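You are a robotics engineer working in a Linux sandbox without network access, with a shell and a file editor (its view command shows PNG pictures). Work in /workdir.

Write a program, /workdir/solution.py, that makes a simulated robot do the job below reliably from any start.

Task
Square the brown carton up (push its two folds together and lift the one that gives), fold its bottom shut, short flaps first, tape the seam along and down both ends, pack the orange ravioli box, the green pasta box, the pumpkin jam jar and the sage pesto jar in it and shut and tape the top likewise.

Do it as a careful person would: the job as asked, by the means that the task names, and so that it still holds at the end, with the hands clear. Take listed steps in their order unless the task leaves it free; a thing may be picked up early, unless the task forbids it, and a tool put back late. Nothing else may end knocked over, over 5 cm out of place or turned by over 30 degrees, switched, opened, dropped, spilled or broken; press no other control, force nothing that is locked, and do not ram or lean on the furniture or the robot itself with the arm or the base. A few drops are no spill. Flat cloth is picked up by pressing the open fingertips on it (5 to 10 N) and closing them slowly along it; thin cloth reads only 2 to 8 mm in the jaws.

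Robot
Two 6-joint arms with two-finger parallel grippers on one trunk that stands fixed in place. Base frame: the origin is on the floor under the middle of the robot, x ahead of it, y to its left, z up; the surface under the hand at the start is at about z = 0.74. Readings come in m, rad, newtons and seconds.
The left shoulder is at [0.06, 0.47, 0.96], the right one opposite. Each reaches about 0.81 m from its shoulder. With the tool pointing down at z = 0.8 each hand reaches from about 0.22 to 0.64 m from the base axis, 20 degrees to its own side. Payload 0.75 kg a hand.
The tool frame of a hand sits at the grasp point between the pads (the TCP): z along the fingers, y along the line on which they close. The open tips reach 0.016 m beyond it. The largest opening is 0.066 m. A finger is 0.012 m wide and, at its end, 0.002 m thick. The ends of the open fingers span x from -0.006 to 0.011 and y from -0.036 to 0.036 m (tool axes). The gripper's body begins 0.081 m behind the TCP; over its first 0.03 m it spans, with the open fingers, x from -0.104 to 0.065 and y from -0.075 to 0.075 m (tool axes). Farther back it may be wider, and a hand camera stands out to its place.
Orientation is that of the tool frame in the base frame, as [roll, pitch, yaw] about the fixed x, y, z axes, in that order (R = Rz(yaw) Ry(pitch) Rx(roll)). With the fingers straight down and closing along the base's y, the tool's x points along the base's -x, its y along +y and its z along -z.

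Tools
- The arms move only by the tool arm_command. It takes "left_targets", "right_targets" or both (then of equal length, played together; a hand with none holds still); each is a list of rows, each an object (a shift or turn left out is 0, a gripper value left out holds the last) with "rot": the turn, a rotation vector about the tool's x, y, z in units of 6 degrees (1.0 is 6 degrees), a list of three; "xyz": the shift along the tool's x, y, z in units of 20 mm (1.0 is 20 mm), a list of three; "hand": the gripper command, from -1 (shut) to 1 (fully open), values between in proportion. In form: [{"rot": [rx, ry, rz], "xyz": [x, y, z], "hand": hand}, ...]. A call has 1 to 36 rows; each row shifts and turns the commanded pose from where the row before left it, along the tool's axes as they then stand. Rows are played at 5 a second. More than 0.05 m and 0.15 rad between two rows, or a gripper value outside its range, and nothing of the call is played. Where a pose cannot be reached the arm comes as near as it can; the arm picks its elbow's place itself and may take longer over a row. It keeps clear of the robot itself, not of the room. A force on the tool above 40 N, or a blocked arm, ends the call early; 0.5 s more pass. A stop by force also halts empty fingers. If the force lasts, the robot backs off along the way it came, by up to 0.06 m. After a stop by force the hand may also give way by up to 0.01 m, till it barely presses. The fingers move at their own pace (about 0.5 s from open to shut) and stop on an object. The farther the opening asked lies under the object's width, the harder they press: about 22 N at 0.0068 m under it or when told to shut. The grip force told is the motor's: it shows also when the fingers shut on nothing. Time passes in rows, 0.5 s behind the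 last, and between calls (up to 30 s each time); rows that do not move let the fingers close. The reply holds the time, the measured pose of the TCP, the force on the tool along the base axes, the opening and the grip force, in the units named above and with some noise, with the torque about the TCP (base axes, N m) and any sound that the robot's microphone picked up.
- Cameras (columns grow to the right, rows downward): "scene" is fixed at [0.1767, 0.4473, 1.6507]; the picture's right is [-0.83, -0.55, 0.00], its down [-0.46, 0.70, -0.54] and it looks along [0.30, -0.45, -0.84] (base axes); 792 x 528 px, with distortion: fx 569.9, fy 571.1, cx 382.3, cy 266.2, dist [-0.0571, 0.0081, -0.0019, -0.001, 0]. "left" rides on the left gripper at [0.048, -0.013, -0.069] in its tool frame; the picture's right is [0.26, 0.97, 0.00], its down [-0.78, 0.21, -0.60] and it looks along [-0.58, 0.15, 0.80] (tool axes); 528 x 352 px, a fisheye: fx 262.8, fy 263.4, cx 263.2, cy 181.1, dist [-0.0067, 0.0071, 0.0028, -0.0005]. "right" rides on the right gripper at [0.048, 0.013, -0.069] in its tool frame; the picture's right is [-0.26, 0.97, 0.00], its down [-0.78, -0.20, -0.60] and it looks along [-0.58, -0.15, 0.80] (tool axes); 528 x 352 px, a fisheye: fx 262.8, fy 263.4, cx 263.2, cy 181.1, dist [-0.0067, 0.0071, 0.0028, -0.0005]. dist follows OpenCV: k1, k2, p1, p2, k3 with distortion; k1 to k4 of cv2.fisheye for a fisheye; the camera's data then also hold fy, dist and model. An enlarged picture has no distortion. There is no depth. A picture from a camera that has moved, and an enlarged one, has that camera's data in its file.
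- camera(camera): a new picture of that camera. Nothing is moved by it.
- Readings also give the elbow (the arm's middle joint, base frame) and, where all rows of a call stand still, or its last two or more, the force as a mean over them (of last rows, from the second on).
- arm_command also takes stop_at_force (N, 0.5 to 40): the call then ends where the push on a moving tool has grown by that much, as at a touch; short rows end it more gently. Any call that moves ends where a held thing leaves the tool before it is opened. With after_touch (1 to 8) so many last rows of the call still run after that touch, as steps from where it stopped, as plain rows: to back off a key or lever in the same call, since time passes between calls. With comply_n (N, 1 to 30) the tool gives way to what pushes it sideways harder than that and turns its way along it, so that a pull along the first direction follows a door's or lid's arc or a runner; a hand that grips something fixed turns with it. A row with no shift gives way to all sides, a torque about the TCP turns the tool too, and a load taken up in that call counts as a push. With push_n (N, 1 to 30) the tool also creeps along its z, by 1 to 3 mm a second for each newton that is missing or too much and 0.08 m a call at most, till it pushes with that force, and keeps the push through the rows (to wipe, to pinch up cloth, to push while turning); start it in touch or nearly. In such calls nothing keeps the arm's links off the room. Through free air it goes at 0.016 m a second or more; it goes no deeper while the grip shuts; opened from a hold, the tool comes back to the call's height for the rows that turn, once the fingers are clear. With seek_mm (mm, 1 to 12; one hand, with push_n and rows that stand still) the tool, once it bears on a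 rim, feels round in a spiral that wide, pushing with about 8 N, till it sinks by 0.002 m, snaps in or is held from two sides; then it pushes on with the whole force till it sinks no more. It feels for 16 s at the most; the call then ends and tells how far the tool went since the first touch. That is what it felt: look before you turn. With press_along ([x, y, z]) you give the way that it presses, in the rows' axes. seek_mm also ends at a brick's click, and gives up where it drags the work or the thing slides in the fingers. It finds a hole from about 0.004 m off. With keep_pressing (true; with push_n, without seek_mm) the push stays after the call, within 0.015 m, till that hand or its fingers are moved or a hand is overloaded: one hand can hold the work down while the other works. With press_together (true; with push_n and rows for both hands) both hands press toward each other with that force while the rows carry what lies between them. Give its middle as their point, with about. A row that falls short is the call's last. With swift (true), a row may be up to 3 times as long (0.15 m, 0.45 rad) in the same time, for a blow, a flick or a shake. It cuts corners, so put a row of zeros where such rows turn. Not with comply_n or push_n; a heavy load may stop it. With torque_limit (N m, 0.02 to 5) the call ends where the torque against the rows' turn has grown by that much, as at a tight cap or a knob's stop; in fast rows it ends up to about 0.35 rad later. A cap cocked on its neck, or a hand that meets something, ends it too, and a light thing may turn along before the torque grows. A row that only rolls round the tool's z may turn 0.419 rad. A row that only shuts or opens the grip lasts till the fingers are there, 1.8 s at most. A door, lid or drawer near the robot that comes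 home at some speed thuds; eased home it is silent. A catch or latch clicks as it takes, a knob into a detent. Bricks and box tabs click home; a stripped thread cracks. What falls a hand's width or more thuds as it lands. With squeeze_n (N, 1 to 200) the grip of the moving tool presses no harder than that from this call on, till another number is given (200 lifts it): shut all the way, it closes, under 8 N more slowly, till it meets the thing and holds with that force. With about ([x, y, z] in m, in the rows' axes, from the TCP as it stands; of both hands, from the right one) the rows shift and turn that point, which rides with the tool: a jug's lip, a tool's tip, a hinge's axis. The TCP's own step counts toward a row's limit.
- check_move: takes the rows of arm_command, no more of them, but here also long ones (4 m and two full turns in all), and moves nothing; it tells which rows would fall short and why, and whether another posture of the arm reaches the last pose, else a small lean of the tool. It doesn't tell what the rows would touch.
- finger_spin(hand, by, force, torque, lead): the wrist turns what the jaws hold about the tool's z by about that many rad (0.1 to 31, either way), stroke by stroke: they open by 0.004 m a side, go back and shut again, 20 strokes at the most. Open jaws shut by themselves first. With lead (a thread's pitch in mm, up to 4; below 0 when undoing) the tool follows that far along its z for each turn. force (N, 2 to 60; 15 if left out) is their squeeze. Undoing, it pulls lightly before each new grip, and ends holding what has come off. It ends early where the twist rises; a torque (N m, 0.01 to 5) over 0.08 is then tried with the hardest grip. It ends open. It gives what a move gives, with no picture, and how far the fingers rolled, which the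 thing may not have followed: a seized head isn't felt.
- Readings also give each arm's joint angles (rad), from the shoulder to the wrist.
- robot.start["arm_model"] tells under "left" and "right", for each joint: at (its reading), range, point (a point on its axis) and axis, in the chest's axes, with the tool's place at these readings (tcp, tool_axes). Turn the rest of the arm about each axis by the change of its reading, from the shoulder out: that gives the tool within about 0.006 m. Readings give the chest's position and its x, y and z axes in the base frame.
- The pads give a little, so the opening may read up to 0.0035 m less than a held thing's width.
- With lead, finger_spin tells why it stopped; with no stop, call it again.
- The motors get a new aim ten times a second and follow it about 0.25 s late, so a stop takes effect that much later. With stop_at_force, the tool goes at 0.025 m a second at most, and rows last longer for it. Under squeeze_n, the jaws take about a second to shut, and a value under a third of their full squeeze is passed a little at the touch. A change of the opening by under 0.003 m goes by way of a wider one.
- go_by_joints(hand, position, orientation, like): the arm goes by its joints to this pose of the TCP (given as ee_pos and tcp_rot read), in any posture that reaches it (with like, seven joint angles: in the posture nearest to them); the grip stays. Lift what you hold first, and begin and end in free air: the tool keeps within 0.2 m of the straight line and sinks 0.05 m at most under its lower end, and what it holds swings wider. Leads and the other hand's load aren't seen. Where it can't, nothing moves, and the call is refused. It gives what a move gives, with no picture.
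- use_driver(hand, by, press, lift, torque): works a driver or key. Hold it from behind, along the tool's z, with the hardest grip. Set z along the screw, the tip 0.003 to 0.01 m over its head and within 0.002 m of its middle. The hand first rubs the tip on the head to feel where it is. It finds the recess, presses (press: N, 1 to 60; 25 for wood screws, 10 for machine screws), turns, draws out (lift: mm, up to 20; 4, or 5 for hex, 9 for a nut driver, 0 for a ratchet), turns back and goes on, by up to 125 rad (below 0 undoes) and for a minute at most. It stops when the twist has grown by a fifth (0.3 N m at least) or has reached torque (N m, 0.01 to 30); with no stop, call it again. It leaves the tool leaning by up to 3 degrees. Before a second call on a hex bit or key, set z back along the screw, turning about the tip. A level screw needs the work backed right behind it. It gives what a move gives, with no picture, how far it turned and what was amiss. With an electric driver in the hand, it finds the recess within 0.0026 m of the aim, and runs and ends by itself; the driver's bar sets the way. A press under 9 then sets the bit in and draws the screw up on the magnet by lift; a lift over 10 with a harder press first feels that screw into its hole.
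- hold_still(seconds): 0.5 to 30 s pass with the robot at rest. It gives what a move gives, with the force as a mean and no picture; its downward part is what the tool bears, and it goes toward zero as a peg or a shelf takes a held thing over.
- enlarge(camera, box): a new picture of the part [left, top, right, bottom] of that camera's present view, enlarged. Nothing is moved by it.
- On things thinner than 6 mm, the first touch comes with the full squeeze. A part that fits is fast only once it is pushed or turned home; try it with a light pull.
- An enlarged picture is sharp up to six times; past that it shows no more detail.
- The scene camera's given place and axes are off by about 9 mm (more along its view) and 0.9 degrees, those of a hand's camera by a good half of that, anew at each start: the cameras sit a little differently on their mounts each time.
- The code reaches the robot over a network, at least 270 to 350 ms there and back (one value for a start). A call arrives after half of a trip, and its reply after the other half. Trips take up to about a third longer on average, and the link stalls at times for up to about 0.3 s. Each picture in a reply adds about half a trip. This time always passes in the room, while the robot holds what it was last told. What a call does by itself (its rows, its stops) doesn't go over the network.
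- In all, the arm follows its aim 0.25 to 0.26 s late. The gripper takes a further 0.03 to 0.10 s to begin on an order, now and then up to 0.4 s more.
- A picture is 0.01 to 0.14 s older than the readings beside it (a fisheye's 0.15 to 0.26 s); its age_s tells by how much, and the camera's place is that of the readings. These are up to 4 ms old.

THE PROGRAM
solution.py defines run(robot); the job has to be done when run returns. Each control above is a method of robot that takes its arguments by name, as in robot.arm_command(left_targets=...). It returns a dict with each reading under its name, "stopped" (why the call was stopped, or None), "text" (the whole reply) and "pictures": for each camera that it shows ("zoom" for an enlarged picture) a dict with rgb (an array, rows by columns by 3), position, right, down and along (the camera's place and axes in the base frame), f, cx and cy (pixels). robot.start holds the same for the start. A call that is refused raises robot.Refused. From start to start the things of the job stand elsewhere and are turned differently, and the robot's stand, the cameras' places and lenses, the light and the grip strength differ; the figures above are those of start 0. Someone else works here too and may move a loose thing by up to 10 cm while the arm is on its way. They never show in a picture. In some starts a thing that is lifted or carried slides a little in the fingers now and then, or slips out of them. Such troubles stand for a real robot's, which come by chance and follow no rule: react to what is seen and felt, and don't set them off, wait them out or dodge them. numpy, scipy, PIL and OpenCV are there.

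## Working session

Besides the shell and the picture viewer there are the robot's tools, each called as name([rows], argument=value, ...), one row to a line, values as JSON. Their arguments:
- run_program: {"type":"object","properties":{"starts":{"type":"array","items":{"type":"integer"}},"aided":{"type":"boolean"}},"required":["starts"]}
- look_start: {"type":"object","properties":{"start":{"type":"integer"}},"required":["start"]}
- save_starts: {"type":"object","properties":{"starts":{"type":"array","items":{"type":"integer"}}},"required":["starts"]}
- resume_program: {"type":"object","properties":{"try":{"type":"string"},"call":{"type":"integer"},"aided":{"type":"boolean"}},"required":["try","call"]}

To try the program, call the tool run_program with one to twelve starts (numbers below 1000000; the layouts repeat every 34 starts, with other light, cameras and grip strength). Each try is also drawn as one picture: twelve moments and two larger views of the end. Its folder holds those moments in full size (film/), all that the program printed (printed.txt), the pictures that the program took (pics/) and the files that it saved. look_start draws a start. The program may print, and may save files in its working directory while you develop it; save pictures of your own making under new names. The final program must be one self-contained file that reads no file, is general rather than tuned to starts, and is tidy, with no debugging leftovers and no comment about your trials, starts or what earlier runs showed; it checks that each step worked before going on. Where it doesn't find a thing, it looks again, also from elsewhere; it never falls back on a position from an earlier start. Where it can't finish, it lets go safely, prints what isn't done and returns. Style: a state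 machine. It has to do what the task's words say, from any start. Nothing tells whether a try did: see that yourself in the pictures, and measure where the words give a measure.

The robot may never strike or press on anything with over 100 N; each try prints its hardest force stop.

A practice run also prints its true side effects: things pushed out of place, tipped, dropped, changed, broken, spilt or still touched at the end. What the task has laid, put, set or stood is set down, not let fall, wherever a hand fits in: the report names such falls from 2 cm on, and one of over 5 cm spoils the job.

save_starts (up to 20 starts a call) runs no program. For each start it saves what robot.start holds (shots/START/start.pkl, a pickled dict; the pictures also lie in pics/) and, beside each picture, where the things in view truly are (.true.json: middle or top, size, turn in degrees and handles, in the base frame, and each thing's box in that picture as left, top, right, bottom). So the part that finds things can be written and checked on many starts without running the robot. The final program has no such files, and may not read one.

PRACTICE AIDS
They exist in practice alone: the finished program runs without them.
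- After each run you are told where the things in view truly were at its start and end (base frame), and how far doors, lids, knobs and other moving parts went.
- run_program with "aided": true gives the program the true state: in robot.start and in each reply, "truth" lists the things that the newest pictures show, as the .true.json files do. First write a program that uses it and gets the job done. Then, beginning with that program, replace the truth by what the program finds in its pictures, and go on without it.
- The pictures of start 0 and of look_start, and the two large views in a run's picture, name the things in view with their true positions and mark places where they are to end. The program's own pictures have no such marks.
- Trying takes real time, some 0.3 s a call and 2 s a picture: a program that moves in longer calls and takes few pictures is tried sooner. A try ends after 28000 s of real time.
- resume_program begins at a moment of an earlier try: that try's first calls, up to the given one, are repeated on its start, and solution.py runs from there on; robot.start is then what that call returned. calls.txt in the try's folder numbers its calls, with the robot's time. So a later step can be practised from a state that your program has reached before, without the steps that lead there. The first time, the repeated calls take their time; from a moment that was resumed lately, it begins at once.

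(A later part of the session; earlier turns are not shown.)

```bash
cd /workdir && sed -n 1,330p src/d_job.py
```

```text
# ----------------------------------------------------------------------------------------- the job

ROLLER = 0.012
SPREAD = -72                                # a little under the long flaps when they are bent outward
PINCH = HEIGHT / 2 + FLAP - 0.022           # from the carton's middle to where a flap is pinched
PIVOT = 0.026                               # from the middle of an end wall toward the top, where it balances
WALL = HALF + ROLLER                        # from the carton's middle to the roller on an end wall
GUN_GRIP = np.array([-0.05, -0.0167, 0])    # on the handle, in the gun's axes
GUN_ROLLER = np.array([0.1415, -0.0505, 0])
BERTHS = {"orange ravioli box": (-0.004, 0.066, 22), "green pasta box": (-0.004, -0.066, 22),     # across, along, lean
          "pumpkin jam jar": (0.03, 0, 0), "sage pesto jar": (-0.035, 0, 0)}


class Job:
    """The state machine. Each state is a method that returns the name of the next one."""

    def __init__(self, robot):
        self.rig = Rig(robot)
        self.left, self.right = self.rig.arms
        self.eyes = Eyes(self.rig)
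        self.state = "survey"
        self.box = None
        self.tries = {}
        self.packed = []

    def step(self):
        self.state = getattr(self, self.state)()

    def park(self):
        self.rig.rise(CLEAR)
        self.rig.enter([resting(arm) for arm in self.rig.arms])

    def work_place(self, z):
        return Place(at_height(self.spot, z), 45)

    # Squaring the carton up

    def survey(self):
        self.park()
        self.flat = self.eyes.flat_carton()
        self.board = self.eyes.board()
        self.gun = None
        self.edge = self.eyes.table_edge(self.flat)
        self.spot = choose_spot(self.flat, self.board, self.edge)
        return "draw_near"

    def draw_near(self):
        """Slide the flat carton to where the left hand reaches its fold with ease."""
        rig, flat = self.rig, self.flat
        goal = choose_flat_place(rig, flat, self.board, self.edge)
        self.note("goal", goal.middle - flat.middle, goal.yaw - flat.yaw)
        if not flat.near(goal, 0.005, 1):
            above = on_flat(flat, 0.015)
            rig.enter(raised(above, 0.92), above, on_flat(goal, 0))
            rig.reach(above, pace=0.025)
            rig.go(on_flat(flat, 0), on_flat(flat, 0, 6), pace=SLOW)
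            rig.insist(lambda s: on_flat(flat.toward(goal, s), 0, 6), 2, 0.01, learn=0)
            rig.go(on_flat(goal, 0.03), learn=1.0)
            self.park()
            self.flat = self.eyes.flat_carton()
            self.note("missed", self.flat.middle - goal.middle, self.flat.yaw - goal.yaw)
        return "square_up"

    def square_up(self):
        """The left hand is the stop; the right one pushes its fold toward it and lifts till the carton gives."""
        rig, flat = self.rig, self.flat
        axes = leaning(flat.v, 19), leaning(-flat.v, 15)
        beside = [Aim(flat.point(0, side * (0.185 + gap), 0.012), hand, opening=0.04)
                  for side, gap, hand in zip((1, -1), (0.014, 0.018), axes)]
        rig.enter(raised(beside, 0.92), beside)
        rig.reach(lifted(beside, 0.02), beside, pace=0.025)
        rig.go([aim.moved(-0.012 * Z, -3 * Z) for aim in beside], pace=SLOW)
        left, right = self.left.point, self.right.point + 0.003 * Z
        rig.go((Aim(left, axes[0], -5 * Z), Aim(right + 0.001 * Z, axes[1])), pace=SLOW)
        right = right + flat.v * ((left - right) @ flat.v - 0.378)
        rig.go((None, Aim(right - 0.008 * flat.v, axes[1])), pace=SLOW, learn=1.0)
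        rig.go((None, Aim(right, axes[1], 3 * flat.v)), pace=SLOW, learn=0.7)
        rig.go((Aim(left, axes[0], -9 * flat.v - 6 * Z), Aim(right, axes[1], 12 * flat.v)), pace=SLOW)
        push = np.clip(12 + 0.9 * (20 + self.right.force @ flat.v), 10, 28)
        rig.go((None, Aim(right, axes[1], push * flat.v)), pace=SLOW)
        self.note("span",push, self.left.point - left, self.right.point - right, self.left.force, self.right.force)
        span = (self.left.point - self.right.point) @ flat.v
        right = right + flat.v * ((self.right.point - right) @ flat.v)

        def lifting(height, force=push):
            point = right + Z * height + flat.v * (span - np.sqrt(span ** 2 - height ** 2))
            return None, Aim(point, axes[1], force * unit(left - point))
        rig.go(lifting(0.03), lifting(0.06), lifting(0.09), pace=0.004)
        given = span - norm(self.left.point - self.right.point)
        self.note("given", given, self.right.point[2] - right[2], self.left.force, self.right.force)
        if given < 0.013:
            rig.go(lifting(0.05), lifting(0.005, 10), lifting(0.005, -10), pace=SLOW)
            raise Trouble("the carton did not open")
        fold = at_height(self.left.point, left[2] + 0.001)

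        def opening(s):
            now = mix(42, 138, s)
            return on_folds(fold, flat.v, now, 53 * ramp(now, 50, 138), 3)
        rig.follow(lambda s: opening(0.55 * s), 0.012)
        self.note("mid")
        rig.insist(lambda s: opening(0.55 + 0.45 * s), 2, 0.012, learn=0.5)
        self.note("deep", norm(self.left.point - self.right.point))
        rig.wait(100)
        rig.insist(lambda s: on_folds(fold, flat.v, mix(138, 101, s), mix(53, 12, s), 2 * (1 - s)), 2, 0.01, learn=0.7)
        self.note("back")
        rig.go((self.left.aim.moved(0.018 * flat.v - 0.004 * Z), None), pace=0.004)
        self.note("left off")
        rig.go((self.left.aim.moved(0.02 * flat.v + 0.03 * Z), self.right.aim.moved(-0.03 * flat.v)), pace=SLOW)
        rig.go((self.left.aim.moved(0.02 * flat.v + 0.04 * Z), self.right.aim.moved(-0.02 * flat.v + 0.04 * Z)),
               learn=1.0)
        self.box = Place(at_height(fold - flat.v * (HALF + 0.004), LYING), flat.yaw)
        return "stand_up"

    def stand_up(self):
        """Lift the carton by its upper bottom flap, and stand it on its top flaps."""
        rig = self.rig
        self.park()
        box, goal = self.eyes.carton(self.box), Place(at_height(self.spot - 0.03 * Y, ON_FLAPS), 15)
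        top = WIDTH * sin(box.corner) + CARD
        grasp = Place(at_height(box.point(-PINCH, -WIDTH / 2 * cos(box.corner)), TABLE + top), box.yaw)
        end = Place(goal.point(WIDTH / 2, 0, PINCH), goal.yaw)

        def swung(s, slant):
            tilt = mix(15, 93, s)
            height = max(top + 0.018, 0.231 * sin(tilt - 6) + top * cos(tilt - 6) + 0.004 * s)
            place = Place(at_height(mix(grasp.middle, end.middle, s), TABLE + height), mix(box.yaw, end.yaw, ramp(s, 0.5, 1)))
            return by_flap(place, tilt, slant)
        slant = max(range(0, 31, 6), key=lambda slant: self.right.room([swung(s, slant)[1] for s in np.linspace(0, 1, 9)]))
        before = by_flap(Place(grasp.point(-0.045, 0, 0.012), box.yaw), 15, slant, OPEN)
        rig.enter(lifted(before, 0.1), before, *samples(lambda s: swung(s, slant)))
        rig.reach(before, pace=0.025)
        rig.reach(by_flap(Place(grasp.point(up=0.004), box.yaw), 15, slant, OPEN))
        self.note("astride", slant)
        rig.go(by_flap(Place(grasp.point(0.003, 0, 0.018), box.yaw), 15, slant, 0.0), pace=0.003)
        self.pinch()
        rig.follow(lambda s: swung(0.5 * s, slant), learn=0.7)
        self.note("half", self.right.opening)
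        rig.follow(lambda s: swung(0.5 + 0.5 * s, slant), learn=0.7)
        self.note("swung", self.right.opening)
        self.set_down(by_flap(end, 90, slant))
        self.box = goal
        return "true_up"

    def true_up(self):
        """Hold the far flap and push the near wall along, a little past square, for the corners spring back."""
        rig = self.rig
        self.park()
        box = self.box = self.eyes.carton(self.box)
        if box.corner > 87:
            return "line_up"
        self.retry("square", 3)
        far = Place(box.point(WIDTH / 2 * sin(box.corner), -WIDTH / 2 * cos(box.corner)), box.yaw)
        grasp = by_flap(Place(far.point(0, -0.04, PINCH), far.yaw), 90, 0, OPEN)[1]
        beside = on_near_corner(far, box.corner, 0.03)[0]
        rig.enter((beside.moved(0.14 * Z + 0.02 * far.v), grasp.moved(0.07 * Z)), (beside, grasp))
        rig.reach((beside, grasp.moved(0.04 * Z)), (beside, grasp), pace=0.025)
        self.pinch()
        rig.insist(lambda s: on_near_corner(far, mix(box.corner - 10, 101, s)), 2, SLOW)
        self.note("pushed")
        rig.go(on_near_corner(far, 80, 0.02), pace=SLOW)
        self.note("left off")
        rig.grip(self.right, 0.04)
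        self.box = Place(far.point(-WIDTH / 2), far.yaw)
        return "true_up"

    def retry(self, what, limit):
        self.tries[what] = self.tries.get(what, 0) + 1
        if self.tries[what] > limit:
            raise Trouble(f"no success with: {what}")

    def pinch(self):
        self.rig.grip(self.right, 0.0, 3)
        self.note("pinched", self.right.opening)

    def set_down(self, pair):
        self.rig.go(lifted(pair, -0.003), pace=SLOW)
        self.note("down")
        self.rig.grip(self.right, 0.04)
        self.rig.rise(CLEAR)

    def shift(self, goal):
        """Move the standing carton to a goal by its near flap, unless it stands there."""
        rig = self.rig
        self.park()
        box = self.box = self.eyes.carton(self.box)
        if box.near(goal, 0.015, 6):
            return
        grasp, end = (by_flap(Place(place.point(-WIDTH / 2, 0, PINCH), place.yaw), 90, 0) for place in (box, goal))
        rig.enter((None, grasp[1].moved(0.07 * Z).opened(OPEN)), end)
        rig.reach(lifted(grasp, 0.04), grasp)
        self.pinch()
        rig.go(lifted(grasp, 0.018), lifted(end, 0.018), pace=0.01, learn=1.0)
        self.set_down(end)
        self.park()
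        self.box = self.eyes.carton(goal)

    def line_up(self):
        self.shift(self.work_place(self.box.middle[2]))
        return "fold_short_flaps"

    # Shutting one end

    def fold_short_flaps(self):
        rig, box = self.rig, self.box
        deepest, seconds = (138, 8) if self.packed else (156, 30)
        outside = on_short_flaps(box, 0, 0.028)
        rig.enter(raised(outside), outside, *samples(lambda s: on_short_flaps(box, deepest * s, 0), 36))
        rig.reach(outside, pace=0.025)
        rig.insist(lambda s: on_short_flaps(box, 70 * ramp(s, 0.2, 1), mix(0.028, 0.004, ramp(s, 0, 0.3))), 2, 0.008)
        self.note("squared")
        if not rig.insist(lambda s: on_short_flaps(box, mix(70, deepest, s), 0.004), 3, 0.009):
            self.note("jam")
            raise Trouble("short flaps jam")
        self.note("bent")
        rig.wait(seconds)
        rig.follow(lambda s: on_short_flaps(box, mix(deepest, 92, s), 0.004 + 0.02 * s * s), 0.012, learn=1.0)
        return "tuck_flaps" if self.packed else "fold_long_flaps"

    def tuck_flaps(self):
        """Over the goods the short flaps cannot be creased enough to stay down, so the right hand holds them."""
        rig = self.rig
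        self.park()
        box = self.box = self.eyes.carton(self.box)

        def pair(angle, off):
            return on_long_flaps(box, angle, off, (0.06, -0.025), 12)

        def fold(arm):
            def path(s):
                return rig.only(arm, pair(mix(SPREAD, 90, s), mix(0.018, 0.004, ramp(s, 0.2, 0.6)))[arm is self.right])
            if not (rig.go(path(0), pace=0.009) and rig.insist(path, 6, 0.009)):
                raise Trouble("a long flap jams")
        far, near = (aim.moved(side * 0.04 * box.u) for aim, side in zip(pair(SPREAD, 0.018), (1, -1)))
        start = far, between_short_flaps(box, 0.03, 0.03)
        rig.enter(raised(start), start, pair(90, 0))
        rig.reach(start, pace=0.025)
        rig.go((None, between_short_flaps(box, -0.008, 0.03)), pace=SLOW, learn=1.0)
        rig.grip(self.right, OPEN)
        rig.go((None, between_short_flaps(box, -0.024, OPEN)), pace=0.004, learn=0.5)
        self.note("held", self.right.opening)
        fold(self.left)
        rig.go((self.left.aim.moved(NONE, -4 * Z), None), pace=SLOW)
        self.note("far")
        rig.grip(self.right, 0.03)
        rig.go((None, between_short_flaps(box, 0.1, 0.03).moved(-0.03 * box.u)), learn=1.0)
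        rig.reach((None, raised([near], 0.94)[0]), (None, near), pace=0.025)
        fold(self.right)
        self.note("near")
        rig.wait(20)
        rig.follow(lambda s: pair(mix(90, 35, s), 0.004 + 0.025 * s * s), 0.012, learn=1.0)
        return "fetch_gun"

    def fold_long_flaps(self):
        rig = self.rig
        self.park()
        box = self.box = self.eyes.carton(self.box)
        outside = on_long_flaps(box, 0, 0.028)
        rig.enter(raised(outside), outside, *samples(lambda s: on_long_flaps(box, 90 * s, 0)))
        rig.reach(outside, pace=0.025)
        if not rig.insist(lambda s: on_long_flaps(box, 90 * ramp(s, 0.1, 1), mix(0.028, 0.004, ramp(s, 0, 0.25))), 6, 0.009):
            self.note("jam")
            raise Trouble("long flaps jam")
        self.note("folded")
        rig.wait(8)
        rig.follow(lambda s: on_long_flaps(box, mix(90, 45, s), 0.004 + 0.025 * s * s), 0.012, learn=1.0)
        return "fetch_gun"

    def fetch_gun(self):
        rig, right = self.rig, self.right
        self.park()
        self.box = self.eyes.carton(self.box)
        gun = self.gun = self.eyes.gun()
        grip = Aim(gun.point(*GUN_GRIP) - Z * (TIP[2] + 0.001), leaning(gun.u, 0), opening=0.05)
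        posture = right.postures(grip.moved(0.16 * Z))[0]
        posture[5] = min(posture[5] % (2 * np.pi), 3.0)
        rig.swing((None, posture), (None, 0.05))
        self.gun_posture = posture
        self.gun_grip = grip = Aim(grip.point, right.aim.axes, opening=0.05)
        rig.reach((None, grip.moved(0.05 * Z)), pace=0.025)
        rig.reach((None, grip))
        rig.grip(right, 0.0, 5)
        rig.go((None, grip.moved(0.26 * Z).opened(None)), learn=1.0)
        self.note("gun up", right.opening)
        return "hold_flaps"

    def hold_flaps(self):
        rig, box = self.rig, self.box
        above = astride_seam(box, 50, 0.02)
        rig.enter(raised(above), above, astride_seam(box, 90, 0))
        rig.reach(above)
        rig.insist(lambda s: astride_seam(box, mix(50, 90, ramp(s, 0.2, 1)), mix(0.02, 0.007, ramp(s, 0, 0.3))), 3, SLOW)
        rig.go(astride_seam(box, 90, 0.007, 8), pace=SLOW)
        return "tape_start"

    def roll(self, *stations):
        """Lead the roller through stations of (along, up, rake, push, lift), stopping at each for the tape to stick."""
        for station in stations:
            aim = self.hold.aim(self.box, *station)[1]
            self.rig.go((None, aim.moved(self.box.u * self.steer, aim.force)), pace=SLOW)
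            self.steer = np.clip(self.steer + 0.6 * (aim.point - self.right.point) @ self.box.u, -0.02, 0.02)
            self.note(str([round(x * 1000) if abs(x) < 1 else round(x) for x in station]))

    def tape_start(self):
        rig, box = self.rig, self.box
        hold = self.hold = self.eyes.gun_in_hand()
        self.right.work_at(hold.roller)
        rig.enter(hold.aim(box, -WALL - 0.06, 0.02, -15))
        hold = self.hold = self.eyes.gun_in_hand()
        self.right.work_at(hold.roller)
        rig.reach(hold.aim(box, -WALL - 0.03, -0.055, -20), hold.aim(box, -WALL - 0.012, -0.055, -20))
        self.steer = 0.0
        self.roll((-WALL, -0.055, -20, 7), (-WALL, -0.035, -20, 7, 3), (-WALL, -0.015, -15, 7, 3),
                  (-WALL, 0.025, 0, 2, 4), (-0.106, 0.025, 18, 2, 2),
                  *[(along, ROLLER, 20, 2, -8) for along in (-0.106, -0.082, -0.058, -0.034)])
        return "hold_beside"

    def hold_beside(self):
        rig, box = self.rig, self.box
        rig.go((self.left.aim.moved(0.05 * Z), None), pace=0.012, learn=1.0)
        rig.reach(beside_seam(box, 0.05), beside_seam(box, 0.015))
        rig.go(beside_seam(box, 0.004), beside_seam(box, 0.004, 14), pace=SLOW)
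        return "tape_end"

    def tape_end(self):
        self.roll(*[(mix(-0.034, 0.108, s), ROLLER, mix(20, 58, s), 2, -8) for s in np.linspace(0, 1, 7)[1:]],
                  (WALL + 0.006, ROLLER, 66, 2), (WALL + 0.006, -0.008, 72, 0, -2),
                  *[(WALL, up, 72, -7) for up in (-0.008, -0.026, -0.044)])
        return "cut"
```

```bash
cd /workdir && sed -n 330,600p src/d_job.py; cat dev/aid.py dev/truth_eyes.py dev/x1.py
```

```text
        return "cut"

    def cut(self):
        self.roll((WALL + 0.03, -0.035, 60), (WALL + 0.06, 0.02, 45, 2), (WALL + 0.04, 0.06, 30))
        return "return_gun"

    def return_gun(self):
        """The gun hangs nose down in the jaws, and swings level as the nose comes to bear on the table."""
        rig, right, grip = self.rig, self.right, self.gun_grip
        rig.go((self.left.aim.moved(0.05 * Z), None), pace=0.012, learn=1.0)
        rig.rise(CLEAR, [self.left])
        rig.enter((resting(self.left), None))
        rig.rise(CLEAR - 0.03, [right])
        right.work_at(TIP)
        rig.swing((None, right.solve(grip.moved(0.33 * Z), self.gun_posture)))
        self.note("over")
        rig.reach((None, grip.moved(0.17 * Z + 0.05 * self.gun.u).opened(None)))
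        rig.go((None, grip.moved(0.1 * Z + 0.025 * self.gun.u).opened(None)), pace=0.01)
        self.note("nose")
        rig.go((None, grip.moved(0.04 * Z + 0.004 * self.gun.u).opened(None)), (None, grip.opened(None)), pace=0.01)
        self.note("laid")
        rig.grip(right, 0.05)
        rig.go((None, grip.moved(0.08 * Z)), learn=1.0)
        return "turn_over" if self.box.middle[2] > 0.83 else None

    def slide(self, goal):
        """Take the carton between both hands, and bring it to a goal."""
        rig = self.rig
        self.park()
        box = self.box = self.eyes.carton(self.box)
        if box.near(goal, 0.012, 5):
            return
        wide = on_ends(box, 0.03)
        rig.enter(raised(wide), wide, *samples(lambda s: on_ends(box.toward(goal, s))))
        rig.reach(wide, on_ends(box, 0.018), pace=0.025)
        rig.go(on_ends(box), on_ends(box, -0.003, 10), pace=SLOW)
        gap = (self.left.point - self.right.point) @ box.v / 2 - HALF - 0.004
        self.note("clamped", gap)

        def carried(s):
            place = box.toward(goal, ramp(s, 0.1, 0.9))
            return on_ends(Place(place.point(up=0.012 * min(ramp(s, 0, 0.1), 1 - ramp(s, 0.9, 1))), place.yaw), gap, 10)
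        if not rig.insist(carried, 3, 0.01, learn=0.6):
            raise Trouble("sliding stopped")
        self.note("slid")
        rig.go(on_ends(goal, gap), on_ends(goal, gap + 0.025), pace=SLOW, learn=1.0)
        self.park()
        self.box = self.eyes.carton(goal)

    def turn_over(self):
        """Take the carton between two fingertips, and roll both hands half a turn."""
        rig = self.rig
        goal = choose_packing_place(self.gun, self.board, self.edge)
        self.slide(Place(at_height(goal.middle, ON_FLAPS), goal.yaw))
        box = self.box
        first, last = Place(box.point(up=-PIVOT), box.yaw), Place(goal.point(up=PIVOT - 0.002), goal.yaw)

        def rolled(s, gap, force=SQUEEZE):
            place, high = first.toward(last, ramp(s, 0.15, 0.85)), min(ramp(s, 0, 0.15), 1 - ramp(s, 0.85, 1))
            return on_pivots(Place(at_height(place.middle, mix(place.middle[2], 0.91, high)), place.yaw),
                             180 * ramp(s, 0.1, 0.87), gap, force)
        wide = rolled(0, 0.03, 0)
        rig.enter(raised(rolled(0, 0.07, 0), 0.9), wide, *samples(lambda s: rolled(s, 0), 24))
        if not rig.reach(wide, rolled(0, 0.018, 0), pace=0.025):
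            raise Trouble("no way to the carton's ends")
        rig.go(rolled(0, 0, 0), rolled(0, -0.003), pace=SLOW)
        gap = (self.left.point - self.right.point) @ box.v / 2 - HALF - 0.001
        self.note("clamped", gap, self.left.force, self.right.force)
        for part in range(4):
            if not rig.follow(lambda s: rolled((part + s) / 4, gap), 0.012, learn=0.6):
                raise Trouble("turning stopped")
            self.note("rolled", norm(self.left.point - self.right.point))
        rig.go(rolled(1, gap, 0), rolled(1, gap + 0.025, 0), pace=SLOW, learn=1.0)
        self.box = goal
        return "spread_flaps"

    def spread_flaps(self):
        """The hand is wider than the carton, so the long flaps are bent out of its way."""
        rig = self.rig
        self.park()
        box = self.box = self.eyes.carton(self.box)
        inside = in_long_flaps(box, 0, 0.022)
        rig.enter(raised(inside), inside, *samples(lambda s: in_long_flaps(box, 95 * s, 0)))
        rig.reach(lifted(inside, 0.04), inside, pace=0.025)
        rig.insist(lambda s: in_long_flaps(box, 100 * ramp(s, 0.1, 1), mix(0.022, 0.002, ramp(s, 0, 0.2))), 4, 0.009)
        self.note("spread")
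        rig.wait(4)
        rig.follow(lambda s: in_long_flaps(box, mix(100, 50, s), 0.002 + 0.02 * s * s), 0.012, learn=1.0)
        self.park()
        self.box = self.eyes.carton(self.box)
        return "next_good"

    # Packing

    def next_good(self):
        waiting = [name for name in BERTHS if name not in self.packed]
        if not waiting:
            self.slide(self.work_place(UPRIGHT))
            return "fold_short_flaps"
        self.park()
        self.box = self.eyes.carton(self.box)
        self.goods = self.eyes.goods(waiting)
        self.good = self.goods[waiting[0]]
        self.retry(waiting[0], 7)
        return "pack" if packing_grasp(self.right, self.good, self.box)[0] < 0.03 else "bring_near"

    def pick(self, arm, choose):
        """Grip the good that is due, looking at it on the way down; the grasp, or None if it was missed."""
        rig, grasp = self.rig, choose(self.good)
        rig.enter(rig.only(arm, raised([grasp.moved(-0.1 * grasp.axes[:, 2])], 0.99)[0]), rig.only(arm, grasp))
        for back in (0.1, 0.045):
            rig.reach(rig.only(arm, grasp.moved(-back * grasp.axes[:, 2])), pace=0.025)
            self.good = self.eyes.good(self.good, arm)
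            grasp = choose(self.good)
        rig.reach(rig.only(arm, grasp.moved(-0.03 * grasp.axes[:, 2])), within=0.002)
        rig.go(rig.only(arm, grasp), pace=SLOW)
        rig.grip(arm, 0.0, 5)
        self.note("gripped", arm.opening)
        if abs(arm.opening - self.good.size[1]) > 0.007:
            rig.grip(arm, OPEN)
            return None
        return grasp.opened(None)

    def bring_near(self):
        """The left hand sets the good down where the right one gets at it."""
        rig, left = self.rig, self.left
        grasp = self.pick(left, lambda good: fetching_grasp(left, good))
        if grasp:
            others = [good for name, good in self.goods.items() if name != self.good.name]
            goal, release = choose_relay(rig, self.good, grasp, others, self.box, self.board, self.edge)
            self.note("relay", goal.middle, goal.yaw)
            if rig.go((grasp.moved(0.075 * Z), None), (release.moved(0.08 * Z), None), learn=1.0):
                rig.reach((release.moved(0.02 * Z), None))
                rig.go((release.moved(-0.002 * Z), None), pace=0.004)
            rig.grip(left, OPEN)
            rig.go((left.aim.moved(-0.05 * left.aim.axes[:, 2]), None), learn=1.0)
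        return "next_good"

    def pack(self):
        rig, right = self.rig, self.right
        grasp = self.pick(right, lambda good: packing_grasp(right, good, self.box)[1])
        if not grasp:
            return "next_good"
        berth = in_carton(self.box, self.good, *BERTHS[self.good.name])
        entry = berth.moved(-self.box.v * self.box.local(berth.point - 0.09 * berth.axes[:, 2])[1])
        above = raised([entry], 0.99)[0]
        if rig.go((None, raised([grasp], 0.99)[0]), learn=1.0) and rig.swing((None, right.solve(above, right.planned))):
            rig.reach((None, above.moved(-0.03 * Z)))
            rig.call("camera", camera="right")
            rig.go((None, entry.moved(0.015 * Z)), (None, berth.moved(0.008 * Z)), (None, berth), pace=0.01)
            self.note("in")
            self.packed.append(self.good.name)
        rig.grip(right, OPEN)
        rig.go((None, berth.moved(-0.04 * berth.axes[:, 2])), (None, entry.moved(0.07 * Z)), pace=0.01, learn=1.0)
        self.note("out")
        return "next_good"


def outline(place, half_u, half_v):
    return np.array([place.point(a * half_u, b * half_v) for a, b in ((1, 1), (-1, 1), (-1, -1), (1, -1))])


def gap_between(one, other):
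    """Width of the widest strip along a side that parts two rectangles; below zero where they overlap."""
    normals = [unit(level(corners[0] - corners[k])) for corners in (one, other) for k in (1, 3)]
    return max(max((one @ n).min() - (other @ n).max(), (other @ n).min() - (one @ n).max()) for n in normals)


def choose_spot(flat, board, edge):
    """Where to work on the standing carton: off the board, on the table, and in reach of both hands."""
    def cost(spot):
        gap = gap_between(outline(Place(spot, 45), WIDTH / 2 + CARD, HALF), outline(board, 0.1, 0.15))
        return (norm(spot - [min(0.38, flat.middle[0] + 0.01), -0.13, TABLE]) + 10 * max(0, 0.02 - gap)
                + 5 * max(0, edge + 0.085 - spot[0]) + 3 * max(0, norm(spot[:2] - [0.06, 0.47]) - 0.7))
    return min((np.array([x, y, TABLE]) for x in np.arange(0.31, 0.415, 0.01) for y in np.arange(-0.2, -0.1, 0.01)),
               key=cost)


def choose_flat_place(rig, flat, board, edge):
    """The nearest place for the flat carton at which both hands get at its folds with ease."""
    def cost(place):
        gap = gap_between(outline(place, 0.126, 0.185), outline(board, 0.1, 0.15))
        room = gap_between(outline(Place(place.point(0, 0.185), place.yaw), 0.02, 0.02), outline(board, 0.1, 0.15))
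        left = rig.left.stretch(Aim(place.point(0, 0.2), leaning(place.v, 19)))
        right = rig.right.stretch(Aim(place.point(0, -0.2), leaning(-place.v, 15)))
        return (norm(place.middle - flat.middle) + 0.003 * abs(place.yaw - flat.yaw) + 5 * max(0, left - 0.55)
                + 2 * max(0, 0.25 - right) + 0.015 * max(0, place.yaw - 18) + 6 * max(0, 0.02 - gap, 0.015 - room)
                + 3 * max(0, edge + 0.07 - place.middle[0]))
    others = [Place(flat.middle + [x, y, 0], flat.yaw + yaw) for x in np.arange(-0.09, 0.001, 0.015)
              for y in np.arange(-0.03, 0.061, 0.015) for yaw in range(-12, 31, 6)]
    best = min(others, key=cost)
    return best if cost(best) < cost(flat) - 0.05 else flat


def choose_packing_place(gun, board, edge):
    """Where to fill the carton: square to both hands, and far enough right to leave room beside it."""
    def cost(place):
        carton = outline(place, WIDTH / 2 + CARD, HALF)
        return (norm(level(place.middle - [0.385, -0.215, 0])) + 5 * max(0, edge + 0.075 - place.middle[0])
                + 10 * max(0, 0.035 - gap_between(carton, outline(gun, 0.154, 0.063)))
                + 10 * max(0, 0.03 - gap_between(carton, outline(board, 0.1, 0.15))))
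    return min((Place([x, y, UPRIGHT], 8) for x in np.arange(0.365, 0.43, 0.01) for y in np.arange(-0.235, -0.12, 0.01)),
               key=cost)


def crowding(aim, box):
    """How far a hand comes into the room that the open carton needs."""
    inside = [WIDTH / 2 + FLAP + 0.02, HALF + 0.025] - np.abs(box.local(hand_corners(aim))[:, :2])
    return max(0, inside.min(axis=1).max())


def grip_sides(arm, good):
    """The level directions to which the hand's camera may point when it grips a good."""
    if good.round:
        return [turn(Z, yaw) @ unit(level(arm.shoulder - good.middle)) for yaw in (0, 30, -30)]
    return [good.u, -good.u]


def packing_grasp(arm, good, box):
    """What speaks against the right hand's taking a good as it stands, and the best grasp."""
    def cost(aim):
        roll = abs(arm.postures(aim)[0][5])
        return 10 * max(0, arm.stretch(aim) - 0.6) + 2 * crowding(aim, box) + 0.003 * roll + max(0, roll - 2.6)
    best = min((on_good(good, side, PACKING_LEAN) for side in grip_sides(arm, good)), key=cost)
    return cost(best), best


def fetching_grasp(arm, good):
    """The left hand's grasp: as upright as its reach allows."""
    def cost(option):
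        side, lean, sideways = option
        aim = on_good(good, *option)
        return (max(0, arm.stretch(aim) - 0.58) + 0.00005 * lean + 0.0008 * abs(sideways) + 0.00004 * sideways ** 2
                - 0.002 * side @ unit(arm.shoulder - good.middle))
    return on_good(good, *min(((side, lean, sideways) for side in grip_sides(arm, good) for lean in range(0, 41, 5)
                               for sideways in range(-24, 25, 4)), key=cost))


def choose_relay(rig, good, grasp, others, box, board, edge):
    """A free place for a good that both hands reach, and the left hand's aim for setting it down there."""
    def option(x, y, spin):
        on_board = np.all(np.abs(board.local([x, y, 0])[:2]) < [0.1, 0.15])
        goal = Good(good.name, [x, y, TABLE + BOARD * on_board + good.size[2] / 2], good.yaw + spin)
        return goal, Aim(goal.middle + turn(Z, spin) @ (grasp.point - good.middle), turn(Z, spin) @ grasp.axes)

    def cost(candidate):
        goal, release = candidate
        corners = outline(goal, *good.size[:2] / 2)
        clear_of_rim = max(gap_between(corners, outline(board, 0.1, 0.15)),
                           ([0.1, 0.15] - np.abs(board.local(corners)[:, :2])).min())
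        nearest = min([gap_between(corners, outline(other, *other.size[:2] / 2)) for other in others] + [1])
        return (3 * max(0, rig.right.stretch(on_good(goal, -Y, 0)) - 0.575) + packing_grasp(rig.right, goal, box)[0]
                + 4 * max(0, rig.left.stretch(release) - 0.58) + 4 * crowding(release, box)
                + 0.8 * max(0, 0.012 - clear_of_rim) + 6 * max(0, 0.035 - nearest)
                + 6 * max(0, edge + 0.04 - goal.middle[0]) + 0.05 * abs(goal.middle[0] - 0.36)
                + 0.02 * max(0, abs(rig.left.postures(release)[0][5]) - 1.2))
    return min((option(x, y, spin) for x in np.arange(0.28, 0.43, 0.02) for y in np.arange(-0.03, 0.11, 0.02)
                for spin in range(-90, 91, 30)), key=cost)


# ---- development only
import pickle, base64
np.set_printoptions(precision=3, suppress=True, linewidth=200)
import builtins
def print(*a):
    with open('out.txt','a') as f: builtins.print(*a,file=f)
SHOWGOODS=[0]; LOG=[]; SNAP=[]; TRUTH={}; SEEN={}; COUNT=[0]
def mm(p): return (np.array(p)*1000).round().astype(int)
def pack(o):
    if isinstance(o,(Place,Aim,Hold)) or type(o).__name__ in globals().get('PLAIN',()): return {'__c':type(o).__name__,**{k:pack(v) for k,v in vars(o).items()}}
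    if isinstance(o,dict): return {k:pack(v) for k,v in o.items()}
    if isinstance(o,(list,tuple)): return type(o)(pack(v) for v in o)
    return o
def unpack(o):
    if isinstance(o,dict) and '__c' in o:
        x=object.__new__(globals()[o['__c']]); vars(x).update({k:unpack(v) for k,v in o.items() if k!='__c'}); return x
    if isinstance(o,dict): return {k:unpack(v) for k,v in o.items()}
    if isinstance(o,(list,tuple)): return type(o)(unpack(v) for v in o)
    return o
def memory(job):
    own=lambda o:pack({k:v for k,v in vars(o).items() if not isinstance(v,(Rig,Arm,Eyes)) and k!='robot'})
    return pickle.dumps({'job':own(job),'eyes':own(job.eyes),'left':own(job.left),'right':own(job.right),'n':COUNT[0],'seen':SEEN})
_call=Rig.call
def call(self,control,**k):
    r=_call(self,control,**k); COUNT[0]+=1
    if 'truth' in r and r.get('pictures'): TRUTH.clear(); TRUTH.update({t['name']:t for t in r['truth']}); SEEN.update(TRUTH)
    LOG.append((COUNT[0],control,{a:b for a,b in k.items() if not a.endswith('targets')},{a:b for a,b in r.items() if a!='pictures'},{a.name:(a.aim.point,a.point,a.sag) for a in self.arms}))
    odd=[l[:140] for l in r['text'].split('\n') if l and not l.startswith(('left_','right_','chest','clock','stopped: None','stopped: no','stops so far','pic','left joints','right joints'))]
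    if control in('arm_command','go_by_joints') and (odd or r['stopped']): print('  !',COUNT[0],[o for o in odd if not o.startswith('stopped')],(r['stopped'] or '')[:90])
    if 'clock' in r: self.clock=r['clock']
    return r
Rig.call=call
def true_box():
    T=TRUTH; g=lambda k:T.get('brown carton'+k); W=[np.array(g(k)['centre']) if g(k) else None for k in('',' back wall',' left wall',' right wall')]
    if all(w is None for w in W): return None
    if g('') and g('')['tilt']<30 or g('') and g('')['tilt']>150: v=turn(Z,g('')['yaw'])@-X
    elif W[2] is not None and W[3] is not None: v=unit(level(W[2]-W[3]))
    elif g(''): v=turn(Z,g('')['yaw'])@-X
    else:
        k=[k for k in(' back wall',' left wall',' right wall') if g(k)][0]; v=unit(level(np.array(g(k)['centre'])-g(k)['pivot'])+1e-9)
        if k!=' back wall': v=np.cross(Z,v)
    if v@[-0.4,0.9,0]<0: v=-v
    if W[2] is not None and W[3] is not None: c=(W[2]+W[3])/2
    elif W[0] is not None and W[1] is not None: c=(W[0]+W[1])/2
    else: return None
    return Place(c,heading(v)-90)
def status():
    s=''.join(f" {''.join(w[0] for w in n.split()[2:])}={x['now']:.0f}" for n,x in sorted(TRUTH.items()) if 'now' in x and (abs(x['now'])>1.5) and not ('bottom' in n and abs(x['now']-90)<1.5 or 'wall' in n and abs(x['now']-89.5)<1) and 'back wall' not in n and 'right wall' not in n)
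    b=true_box()
    if b: s+=''.join(f" {n[:2]}{mm(b.local(x['centre']))}t{x.get('tilt',0):.0f}" for n,x in TRUTH.items() if n in BERTHS and SHOWGOODS[0] and norm(b.local(x['centre'])[:2])<0.13)
    k=TRUTH.get('brown carton',{})
    return s+(f" | {mm(b.middle)} {b.yaw:.0f}" if b else ' | ?')+f" t{k.get('tilt')}"
def note(self,tag,*v):
    SHOWGOODS[0]=tag=='out'
    if tag not in globals().get('QUIET',()) and self.state in globals().get('WATCH',(self.state,)):
        self.rig.call('camera',camera='scene')
        print(f"[{COUNT[0]}] {tag}",*[mm(x) if np.abs(x).max()<2 else np.round(x) for x in v],*([gunline(self),status().split('|')[1]] if gunline(self) else [status(),'e',*[mm(a.point-a.aim.point) for a in self.rig.arms]]))
def gunline(self):
    if self.right.work is TIP or np.allclose(self.right.work,TIP) or 'red tape gun' not in TRUTH: return ''
    h=true_hold(self.right); b=true_box() or self.box; r=self.right.tcp+self.right.axes@h.roller
    g=TRUTH['red tape gun']; d=unit(np.array(g['centre'])-g['handles'][0]); rake=np.degrees(np.arctan2(-d@b.v,-d[2]))-10.6
    return f"roller {mm(b.local(r)-Z*0.054)} rake {rake:.0f} tw {wrap(heading(d)-heading(-b.v)):.0f},{g['tilt']} slip {mm(h.roller-self.right.work)} F{np.round(self.right.force@b.axes).astype(int)}"
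def true_hold(arm):
    g=TRUTH['red tape gun']; p,R=arm.tcp,arm.axes; c=R.T@(np.array(g['centre'])-p); hd=R.T@(np.array(g['handles'][0])-p); d=unit(c-hd)
    G=turn(Z,180)@rotation(Y*np.arctan2(d[2],d[0]))@np.diag([-1.,1,-1]); G=G@rotation(Z*(np.arcsin(d@G[:,1])-np.arctan2(0.0167,0.0893)))
    return Hold(G,(c+hd)/2+G@(GUN_ROLLER-[-0.0446,-0.0083,0]))
Job.note=note
def run(robot):
    job=Job(robot); SEEN.update({t['name']:t for t in robot.start.get('truth',[])}); job.rig.clock=robot.start['clock']
    if 'RESUME' in globals():
        m=pickle.loads(base64.b64decode(RESUME)); COUNT[0]=m['n']; SEEN.update(m['seen'])
        for k,o in(('job',job),('eyes',job.eyes),('left',job.left),('right',job.right)): vars(o).update(unpack(m[k]))
    if 'JUMP' in globals(): job.state=JUMP
    try:
        while job.state and not (job.state==globals().get('STOP') and SNAP):
            SNAP.append((COUNT[0],job.state,memory(job))); was=job.state; job.step(); SHOWGOODS[0]=0
            print(f'== {was} done [{COUNT[0]}] {job.rig.clock:.0f}s',status())
        SNAP.append((COUNT[0],job.state,memory(job)))
    except Trouble as t: print('TROUBLE',t)
    finally: pickle.dump({'log':LOG,'snap':SNAP},open('log.pkl','wb'))


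class Eyes:
    def __init__(self, rig): self.rig=rig
    def snap(self,c='scene'): self.rig.call('camera',camera=c)
    def flat_carton(self):
        self.snap(); t=SEEN['brown carton']; p=Place(at_height(t['centre'],TABLE),t['yaw']+90); return Place(p.point(0,-0.075),p.yaw)
    def board(self):
        t=SEEN['gift board']; return Place(at_height(t['centre'],TABLE),t['yaw'])
    def table_edge(self,flat): return min(0.31,flat.middle[0]-0.15)
    def carton(self,guess):
        self.snap(); b=true_box()
        if b is None: print('carton unseen'); guess.corner=corner(); return guess
        print('   carton',mm(b.middle),round(b.yaw),'off',mm(b.middle-guess.middle),round(b.yaw-guess.yaw),status())
        b=Place(at_height(b.middle,guess.middle[2]),b.yaw); b.corner=corner(); return b
    def goods(self,names):
        self.snap(); return {n:Good(n,SEEN[n]['centre'],SEEN[n]['yaw']) for n in names}
    def good(self,g,arm):
        self.snap(arm.name); return Good(g.name,SEEN[g.name]['centre'],SEEN[g.name]['yaw'])
    def gun(self):
        self.snap('right'); t=SEEN['red tape gun']; return Place(t['centre'],t['yaw'])
    def gun_in_hand(self):
        for c in('scene','right','left'):
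            self.snap(c)
            if 'red tape gun' in TRUTH: h=true_hold(self.rig.right); print('   hold',mm(h.roller)); return h
        print('gun unseen'); return Hold(turn(Z,180)@turn(Y,47)@np.diag([-1.,1,-1]),[0.137,0.044,0.135])


def corner():
    for T in(TRUTH,SEEN):
        for k in('left','right'):
            if f'brown carton {k} wall' in T: return T[f'brown carton {k} wall']['now']
    return 85

def tape_end(self):
    self.roll(*[(mix(-0.034, 0.108, s), ROLLER, mix(20, 56, s), 2, -8) for s in np.linspace(0, 1, 7)[1:]],
              (WALL + 0.008, ROLLER, 62, 2), (WALL + 0.01, -0.02, 66, 0, -2))
    return "far"
def far(self):
    rig=self.rig
    def go(du,*st):
        rig.sounds=''; aim=self.hold.aim(self.box,*st)[1]; rig.go((None,aim.moved(self.box.u*(self.steer+du),aim.force)),pace=SLOW)
        self.note(str([round(x*1000) if abs(x)<1 else round(x) for x in (du,*st)])); return 'rip' in rig.sounds
    for du,F in((0,5),(0.012,5),(0.024,5),(0.012,10),(0.024,10),(0.036,10)):
        go(du,WALL+0.012,-0.015,66)
        if go(du,WALL,-0.015,66,-F) or go(du,WALL,-0.035,66,-F): break
    return "cut"
def cut(self):
    self.roll((WALL + 0.03, -0.02, 58), (WALL + 0.07, 0.03, 45, 2), (WALL + 0.07, 0.08, 30), (WALL + 0.05, 0.12, 20))
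    return "return_gun"
_rg=Job.return_gun
def return_gun(self):
    _rg(self); rig=self.rig; self.park(); b=self.box
    a=Aim(b.point(0,HALF+0.05,0.1),leaning(b.v,35),opening=OPEN); rig.enter((a,None)); rig.call('camera',camera='left'); self.park(); rig.call('camera',camera='scene')
Job.tape_end=tape_end; Job.far=far; Job.cut=cut; Job.return_gun=return_gun
```

View /workdir/start0/pics/000_scene.png

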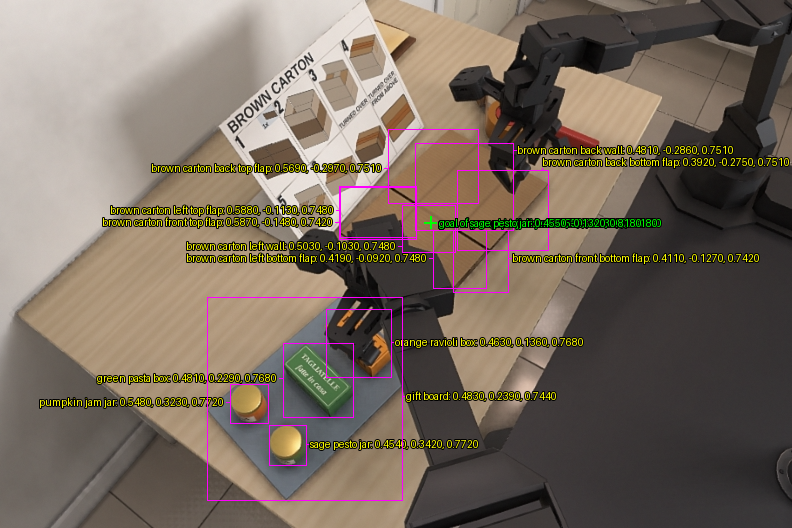

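```bash
cd /workdir && ls runs | tail -12; ls runs/049*; cat runs/049*/out.txt | cut -c1-200; cat runs/049*/printed.txt | tail -30
```

```text
040_start23
040_start24
040_start30
041_start30
042_start30
043_start30
044_start30
045_start30
046_start30
047_start30
048_start30
049_start30
calls.txt
film
film.png
log.pkl
out.txt
pics
printed.txt
solution.py
[474] squared  btf=-62 ftf=-56 ltf=67 rtf=57 | [ 386 -127  792] 44 t90 e [ 1 -3  2] [ 2 -2  6]
[478] bent  btf=-62 ftf=-56 ltf=132 rtf=131 | [ 386 -127  792] 44 t90 e [2 0 2] [-3  5 -2]
== fold_short_flaps done [480] 962s  btf=-62 ftf=-56 ltf=132 rtf=131 | [ 386 -127  792] 44 t90
   carton [ 386 -127  792] 44 off [ 1  1 -2] 0  btf=-62 ltf=79 rtf=79 | [ 386 -127  792] 44 t90
[491] held 56  btf=-62 ftf=-56 ltf=101 rtf=100 | [ 386 -130  793] 45 t90 e [-1  1 -4] [ 0  0 -2]
[500] far  btf=-62 ftf=91 ltf=106 rtf=105 | [ 381 -133  793] 46 t90 e [-1 -3  3] [-5 -4 -9]
[512] near  btf=86 ftf=90 ltf=90 rtf=90 | [ 388 -124  792] 47 t90 e [4 4 4] [2 4 3]
== tuck_flaps done [514] 1039s  btf=86 ftf=90 ltf=90 rtf=90 | [ 388 -124  792] 47 t90
   carton [ 386 -126  792] 48 off [ 0  1 -2] 4  btf=46 ftf=50 ltf=88 rtf=88 | [ 386 -126  792] 48 t90
[527] gun up 22  btf=46 rtf=88 | [ 386 -126  792] 48 t90 e [-4  1  7] [ -5 -10  -6]
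== fetch_gun done [527] 1064s  btf=46 rtf=88 | [ 386 -126  792] 48 t90
== hold_flaps done [535] 1079s  btf=46 rtf=88 | [ 386 -126  792] 48 t90
   hold [130  30 149]
   hold [134  33 146]
  ! 541 ['heard: rip'] 
[542] [-126, -55, -20, 7] roller [  -3 -126  -60] rake -16 tw -173,89 slip [  2 -21   4] F[ 11 -13  -6]  [ 386 -126  792] 48 t90
  ! 543 ['heard: snap, rip'] 
[544] [-126, -35, -20, 7, 3] roller [  -4 -124  -36] rake -16 tw -170,89 slip [  2 -21   3] F[  2  -7 -10]  [ 386 -126  792] 48 t90
  ! 545 ['heard: rip'] 
[546] [-126, -15, -15, 7, 3] roller [   3 -124  -14] rake -11 tw -138,89 slip [  2 -22   3] F[ 11 -14  -4]  [ 386 -126  792] 48 t90
[548] [-126, 25, 0, 2, 4] roller [  12 -121   35] rake -0 tw 7,91 slip [ 4 -6  3] F[13 -7 -1]  [ 386 -126  792] 48 t90
[550] [-106, 25, 18, 2, 2] roller [   5 -100   36] rake 17 tw 3,92 slip [ 7 -6  1] F[12 -2 -2]  [ 386 -126  792] 48 t90
[552] [-106, 12, 20, 2, -8] roller [-11 -98  13] rake 18 tw 0,90 slip [ 5 -7  3] F[10 -1  3]  [ 386 -126  792] 48 t90
[554] [-82, 12, 20, 2, -8] roller [ -7 -77  13] rake 19 tw -1,90 slip [ 5 -8  3] F[-10  -2  -5]  [ 386 -126  792] 48 t90
[556] [-58, 12, 20, 2, -8] roller [ -4 -52  13] rake 18 tw -2,90 slip [ 6 -8  2] F[-5 -1 -3]  [ 386 -126  792] 48 t90
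[558] [-34, 12, 20, 2, -8] roller [ -5 -28  13] rake 18 tw -2,90 slip [ 6 -7  2] F[-9 -2 -5]  [ 386 -126  792] 48 t90
== tape_start done [558] 1110s  btf=90 ftf=90 ltf=90 rtf=90 | [ 386 -126  792] 48 t90
  ! 559 ['heard: snap, rip'] 
== hold_beside done [562] 1120s  btf=90 ftf=90 ltf=90 rtf=90 | [ 386 -126  792] 48 t90
[564] [-10, 12, 26, 2, -8] roller [ 2 -2 13] rake 23 tw 1,92 slip [ 4 -9  3] F[-9 -4 -7]  [ 385 -124  792] 47 t90
[566] [13, 12, 32, 2, -8] roller [ 0 27 12] rake 29 tw 1,92 slip [ 6 -8  2] F[-8 -5 -6]  [ 385 -124  792] 47 t90
[568] [37, 12, 38, 2, -8] roller [ 2 52 13] rake 34 tw 3,93 slip [  5 -10   3] F[-9 -7 -4]  [ 385 -124  792] 47 t90
  ! 569 ['heard: snap'] 
[570] [61, 12, 44, 2, -8] roller [ 0 76 13] rake 40 tw 3,93 slip [ 5 -9  3] F[-8 -8 -3]  [ 385 -124  792] 47 t90
  ! 571 ['heard: rip'] 
[572] [84, 12, 50, 2, -8] roller [ 0 98 13] rake 46 tw 3,93 slip [  6 -10   3] F[-8 -9 -2]  [ 385 -124  792] 47 t90
[574] [108, 12, 56, 2, -8] roller [ -7 128   2] rake 50 tw 2,93 slip [ 5 -9  3] F[ -8 -11  -5]  [ 385 -124  792] 47 t90
[576] [134, 12, 62, 2] roller [ -6 141  20] rake 59 tw 2,93 slip [ 7 -6  3] F[ -9 -13  -4]  [ 385 -124  792] 47 t90
[578] [136, -20, 66, 0, -2] roller [ -4 138 -14] rake 64 tw 2,93 slip [ 5 -8  4] F[-10 -13  -3]  [ 385 -124  792] 47 t90
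== tape_end done [578] 1137s  btf=90 ftf=90 ltf=90 rtf=90 | [ 385 -124  792] 47 t90
[580] [0, 138, -15, 66] roller [ -8 138  -5] rake 64 tw 1,93 slip [ 7 -7  3] F[ -9 -13  -3]  [ 385 -124  792] 47 t90
[582] [0, 126, -15, 66, -5] roller [-12 127 -21] rake 61 tw 0,92 slip [5 9 2] F[10 19 -6]  [ 385 -124  792] 47 t90
[584] [0, 126, -35, 66, -5] roller [ -8 128 -35] rake 60 tw 1,92 slip [ 3 12  3] F[1 6 0]  [ 385 -124  792] 47 t90
  ! 585 ['heard: rip'] 
[586] [12, 138, -15, 66] roller [  6 145 -18] rake 59 tw 1,93 slip [ 6 11  1] F[-11 -14  -4]  [ 385 -124  792] 47 t90
[588] [12, 126, -15, 66, -5] roller [ -1 128 -26] rake 60 tw -1,92 slip [ 6 14  0] F[12 19 -8]  [ 385 -124  792] 47 t90
[590] [12, 126, -35, 66, -5] roller [  1 128 -35] rake 60 tw -1,92 slip [ 6 13  0] F[-2  3 -1]  [ 385 -124  792] 47 t90
[592] [24, 138, -15, 66] roller [ 20 147 -17] rake 59 tw 1,93 slip [ 4 14  2] F[-12 -14  -3]  [ 385 -124  792] 47 t90
[594] [24, 126, -15, 66, -5] roller [ 12 128 -28] rake 60 tw -0,92 slip [ 4 14  1] F[12 19 -8]  [ 385 -124  792] 47 t90
[596] [24, 126, -35, 66, -5] roller [ 15 129 -38] rake 59 tw 0,92 slip [ 3 15  1] F[-3  1  0]  [ 385 -124  792] 47 t90
[598] [12, 138, -15, 66] roller [  2 148 -28] rake 59 tw 0,92 slip [ 5 14 -1] F[ 0  1 -9]  [ 385 -124  792] 47 t90
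[600] [12, 126, -15, 66, -10] roller [-15 129 -30] rake 58 tw -4,96 slip [10 22 -8] F[11 21 -7]  [ 385 -124  792] 47 t90
  ! 601 ['heard: rip'] 
[602] [12, 126, -35, 66, -10] roller [-20 130 -43] rake 57 tw -6,98 slip [ 14  27 -12] F[0 7 0]  [ 385 -124  792] 47 t90
== far done [602] 1161s  btf=90 ftf=90 ltf=90 rtf=90 | [ 385 -124  792] 47 t90
[604] [156, -20, 58] roller [-24 181 -44] rake 47 tw -4,97 slip [ 14  30 -15] F[11 14 -7]  [ 386 -124  792] 48 t90
  ! 605 ['heard: snap'] 
[606] [196, 30, 45, 2] roller [-25 235  15] rake 33 tw -4,95 slip [ 15  29 -16] F[ 1  2 -9]  [ 386 -124  792] 48 t90
[608] [196, 80, 30] roller [-19 220  77] rake 22 tw -2,94 slip [11 21 -8] F[13 13  2]  [ 386 -124  792] 48 t90
[610] [176, 120, 20] roller [-18 201 122] rake 11 tw -3,92 slip [10 22 -8] F[11  9  2]  [ 386 -124  792] 48 t90
== cut done [610] 1173s  btf=90 ftf=90 ltf=90 rtf=90 | [ 386 -124  792] 48 t90
[616] over  rtf=90 | ? t90 e [2 2 7] [ 3 -4 -6]
[621] nose  btf=90 ftf=90 rtf=90 | [ 385 -124  792] 47 t90 e [2 2 7] [ 7 -3  6]
[623] laid  btf=90 ftf=90 rtf=90 | [ 385 -124  792] 47 t90 e [2 2 7] [12  0  4]
== return_gun done [632] 1222s  btf=90 ftf=90 ltf=90 rtf=90 | [ 385 -124  792] 47 t90
```

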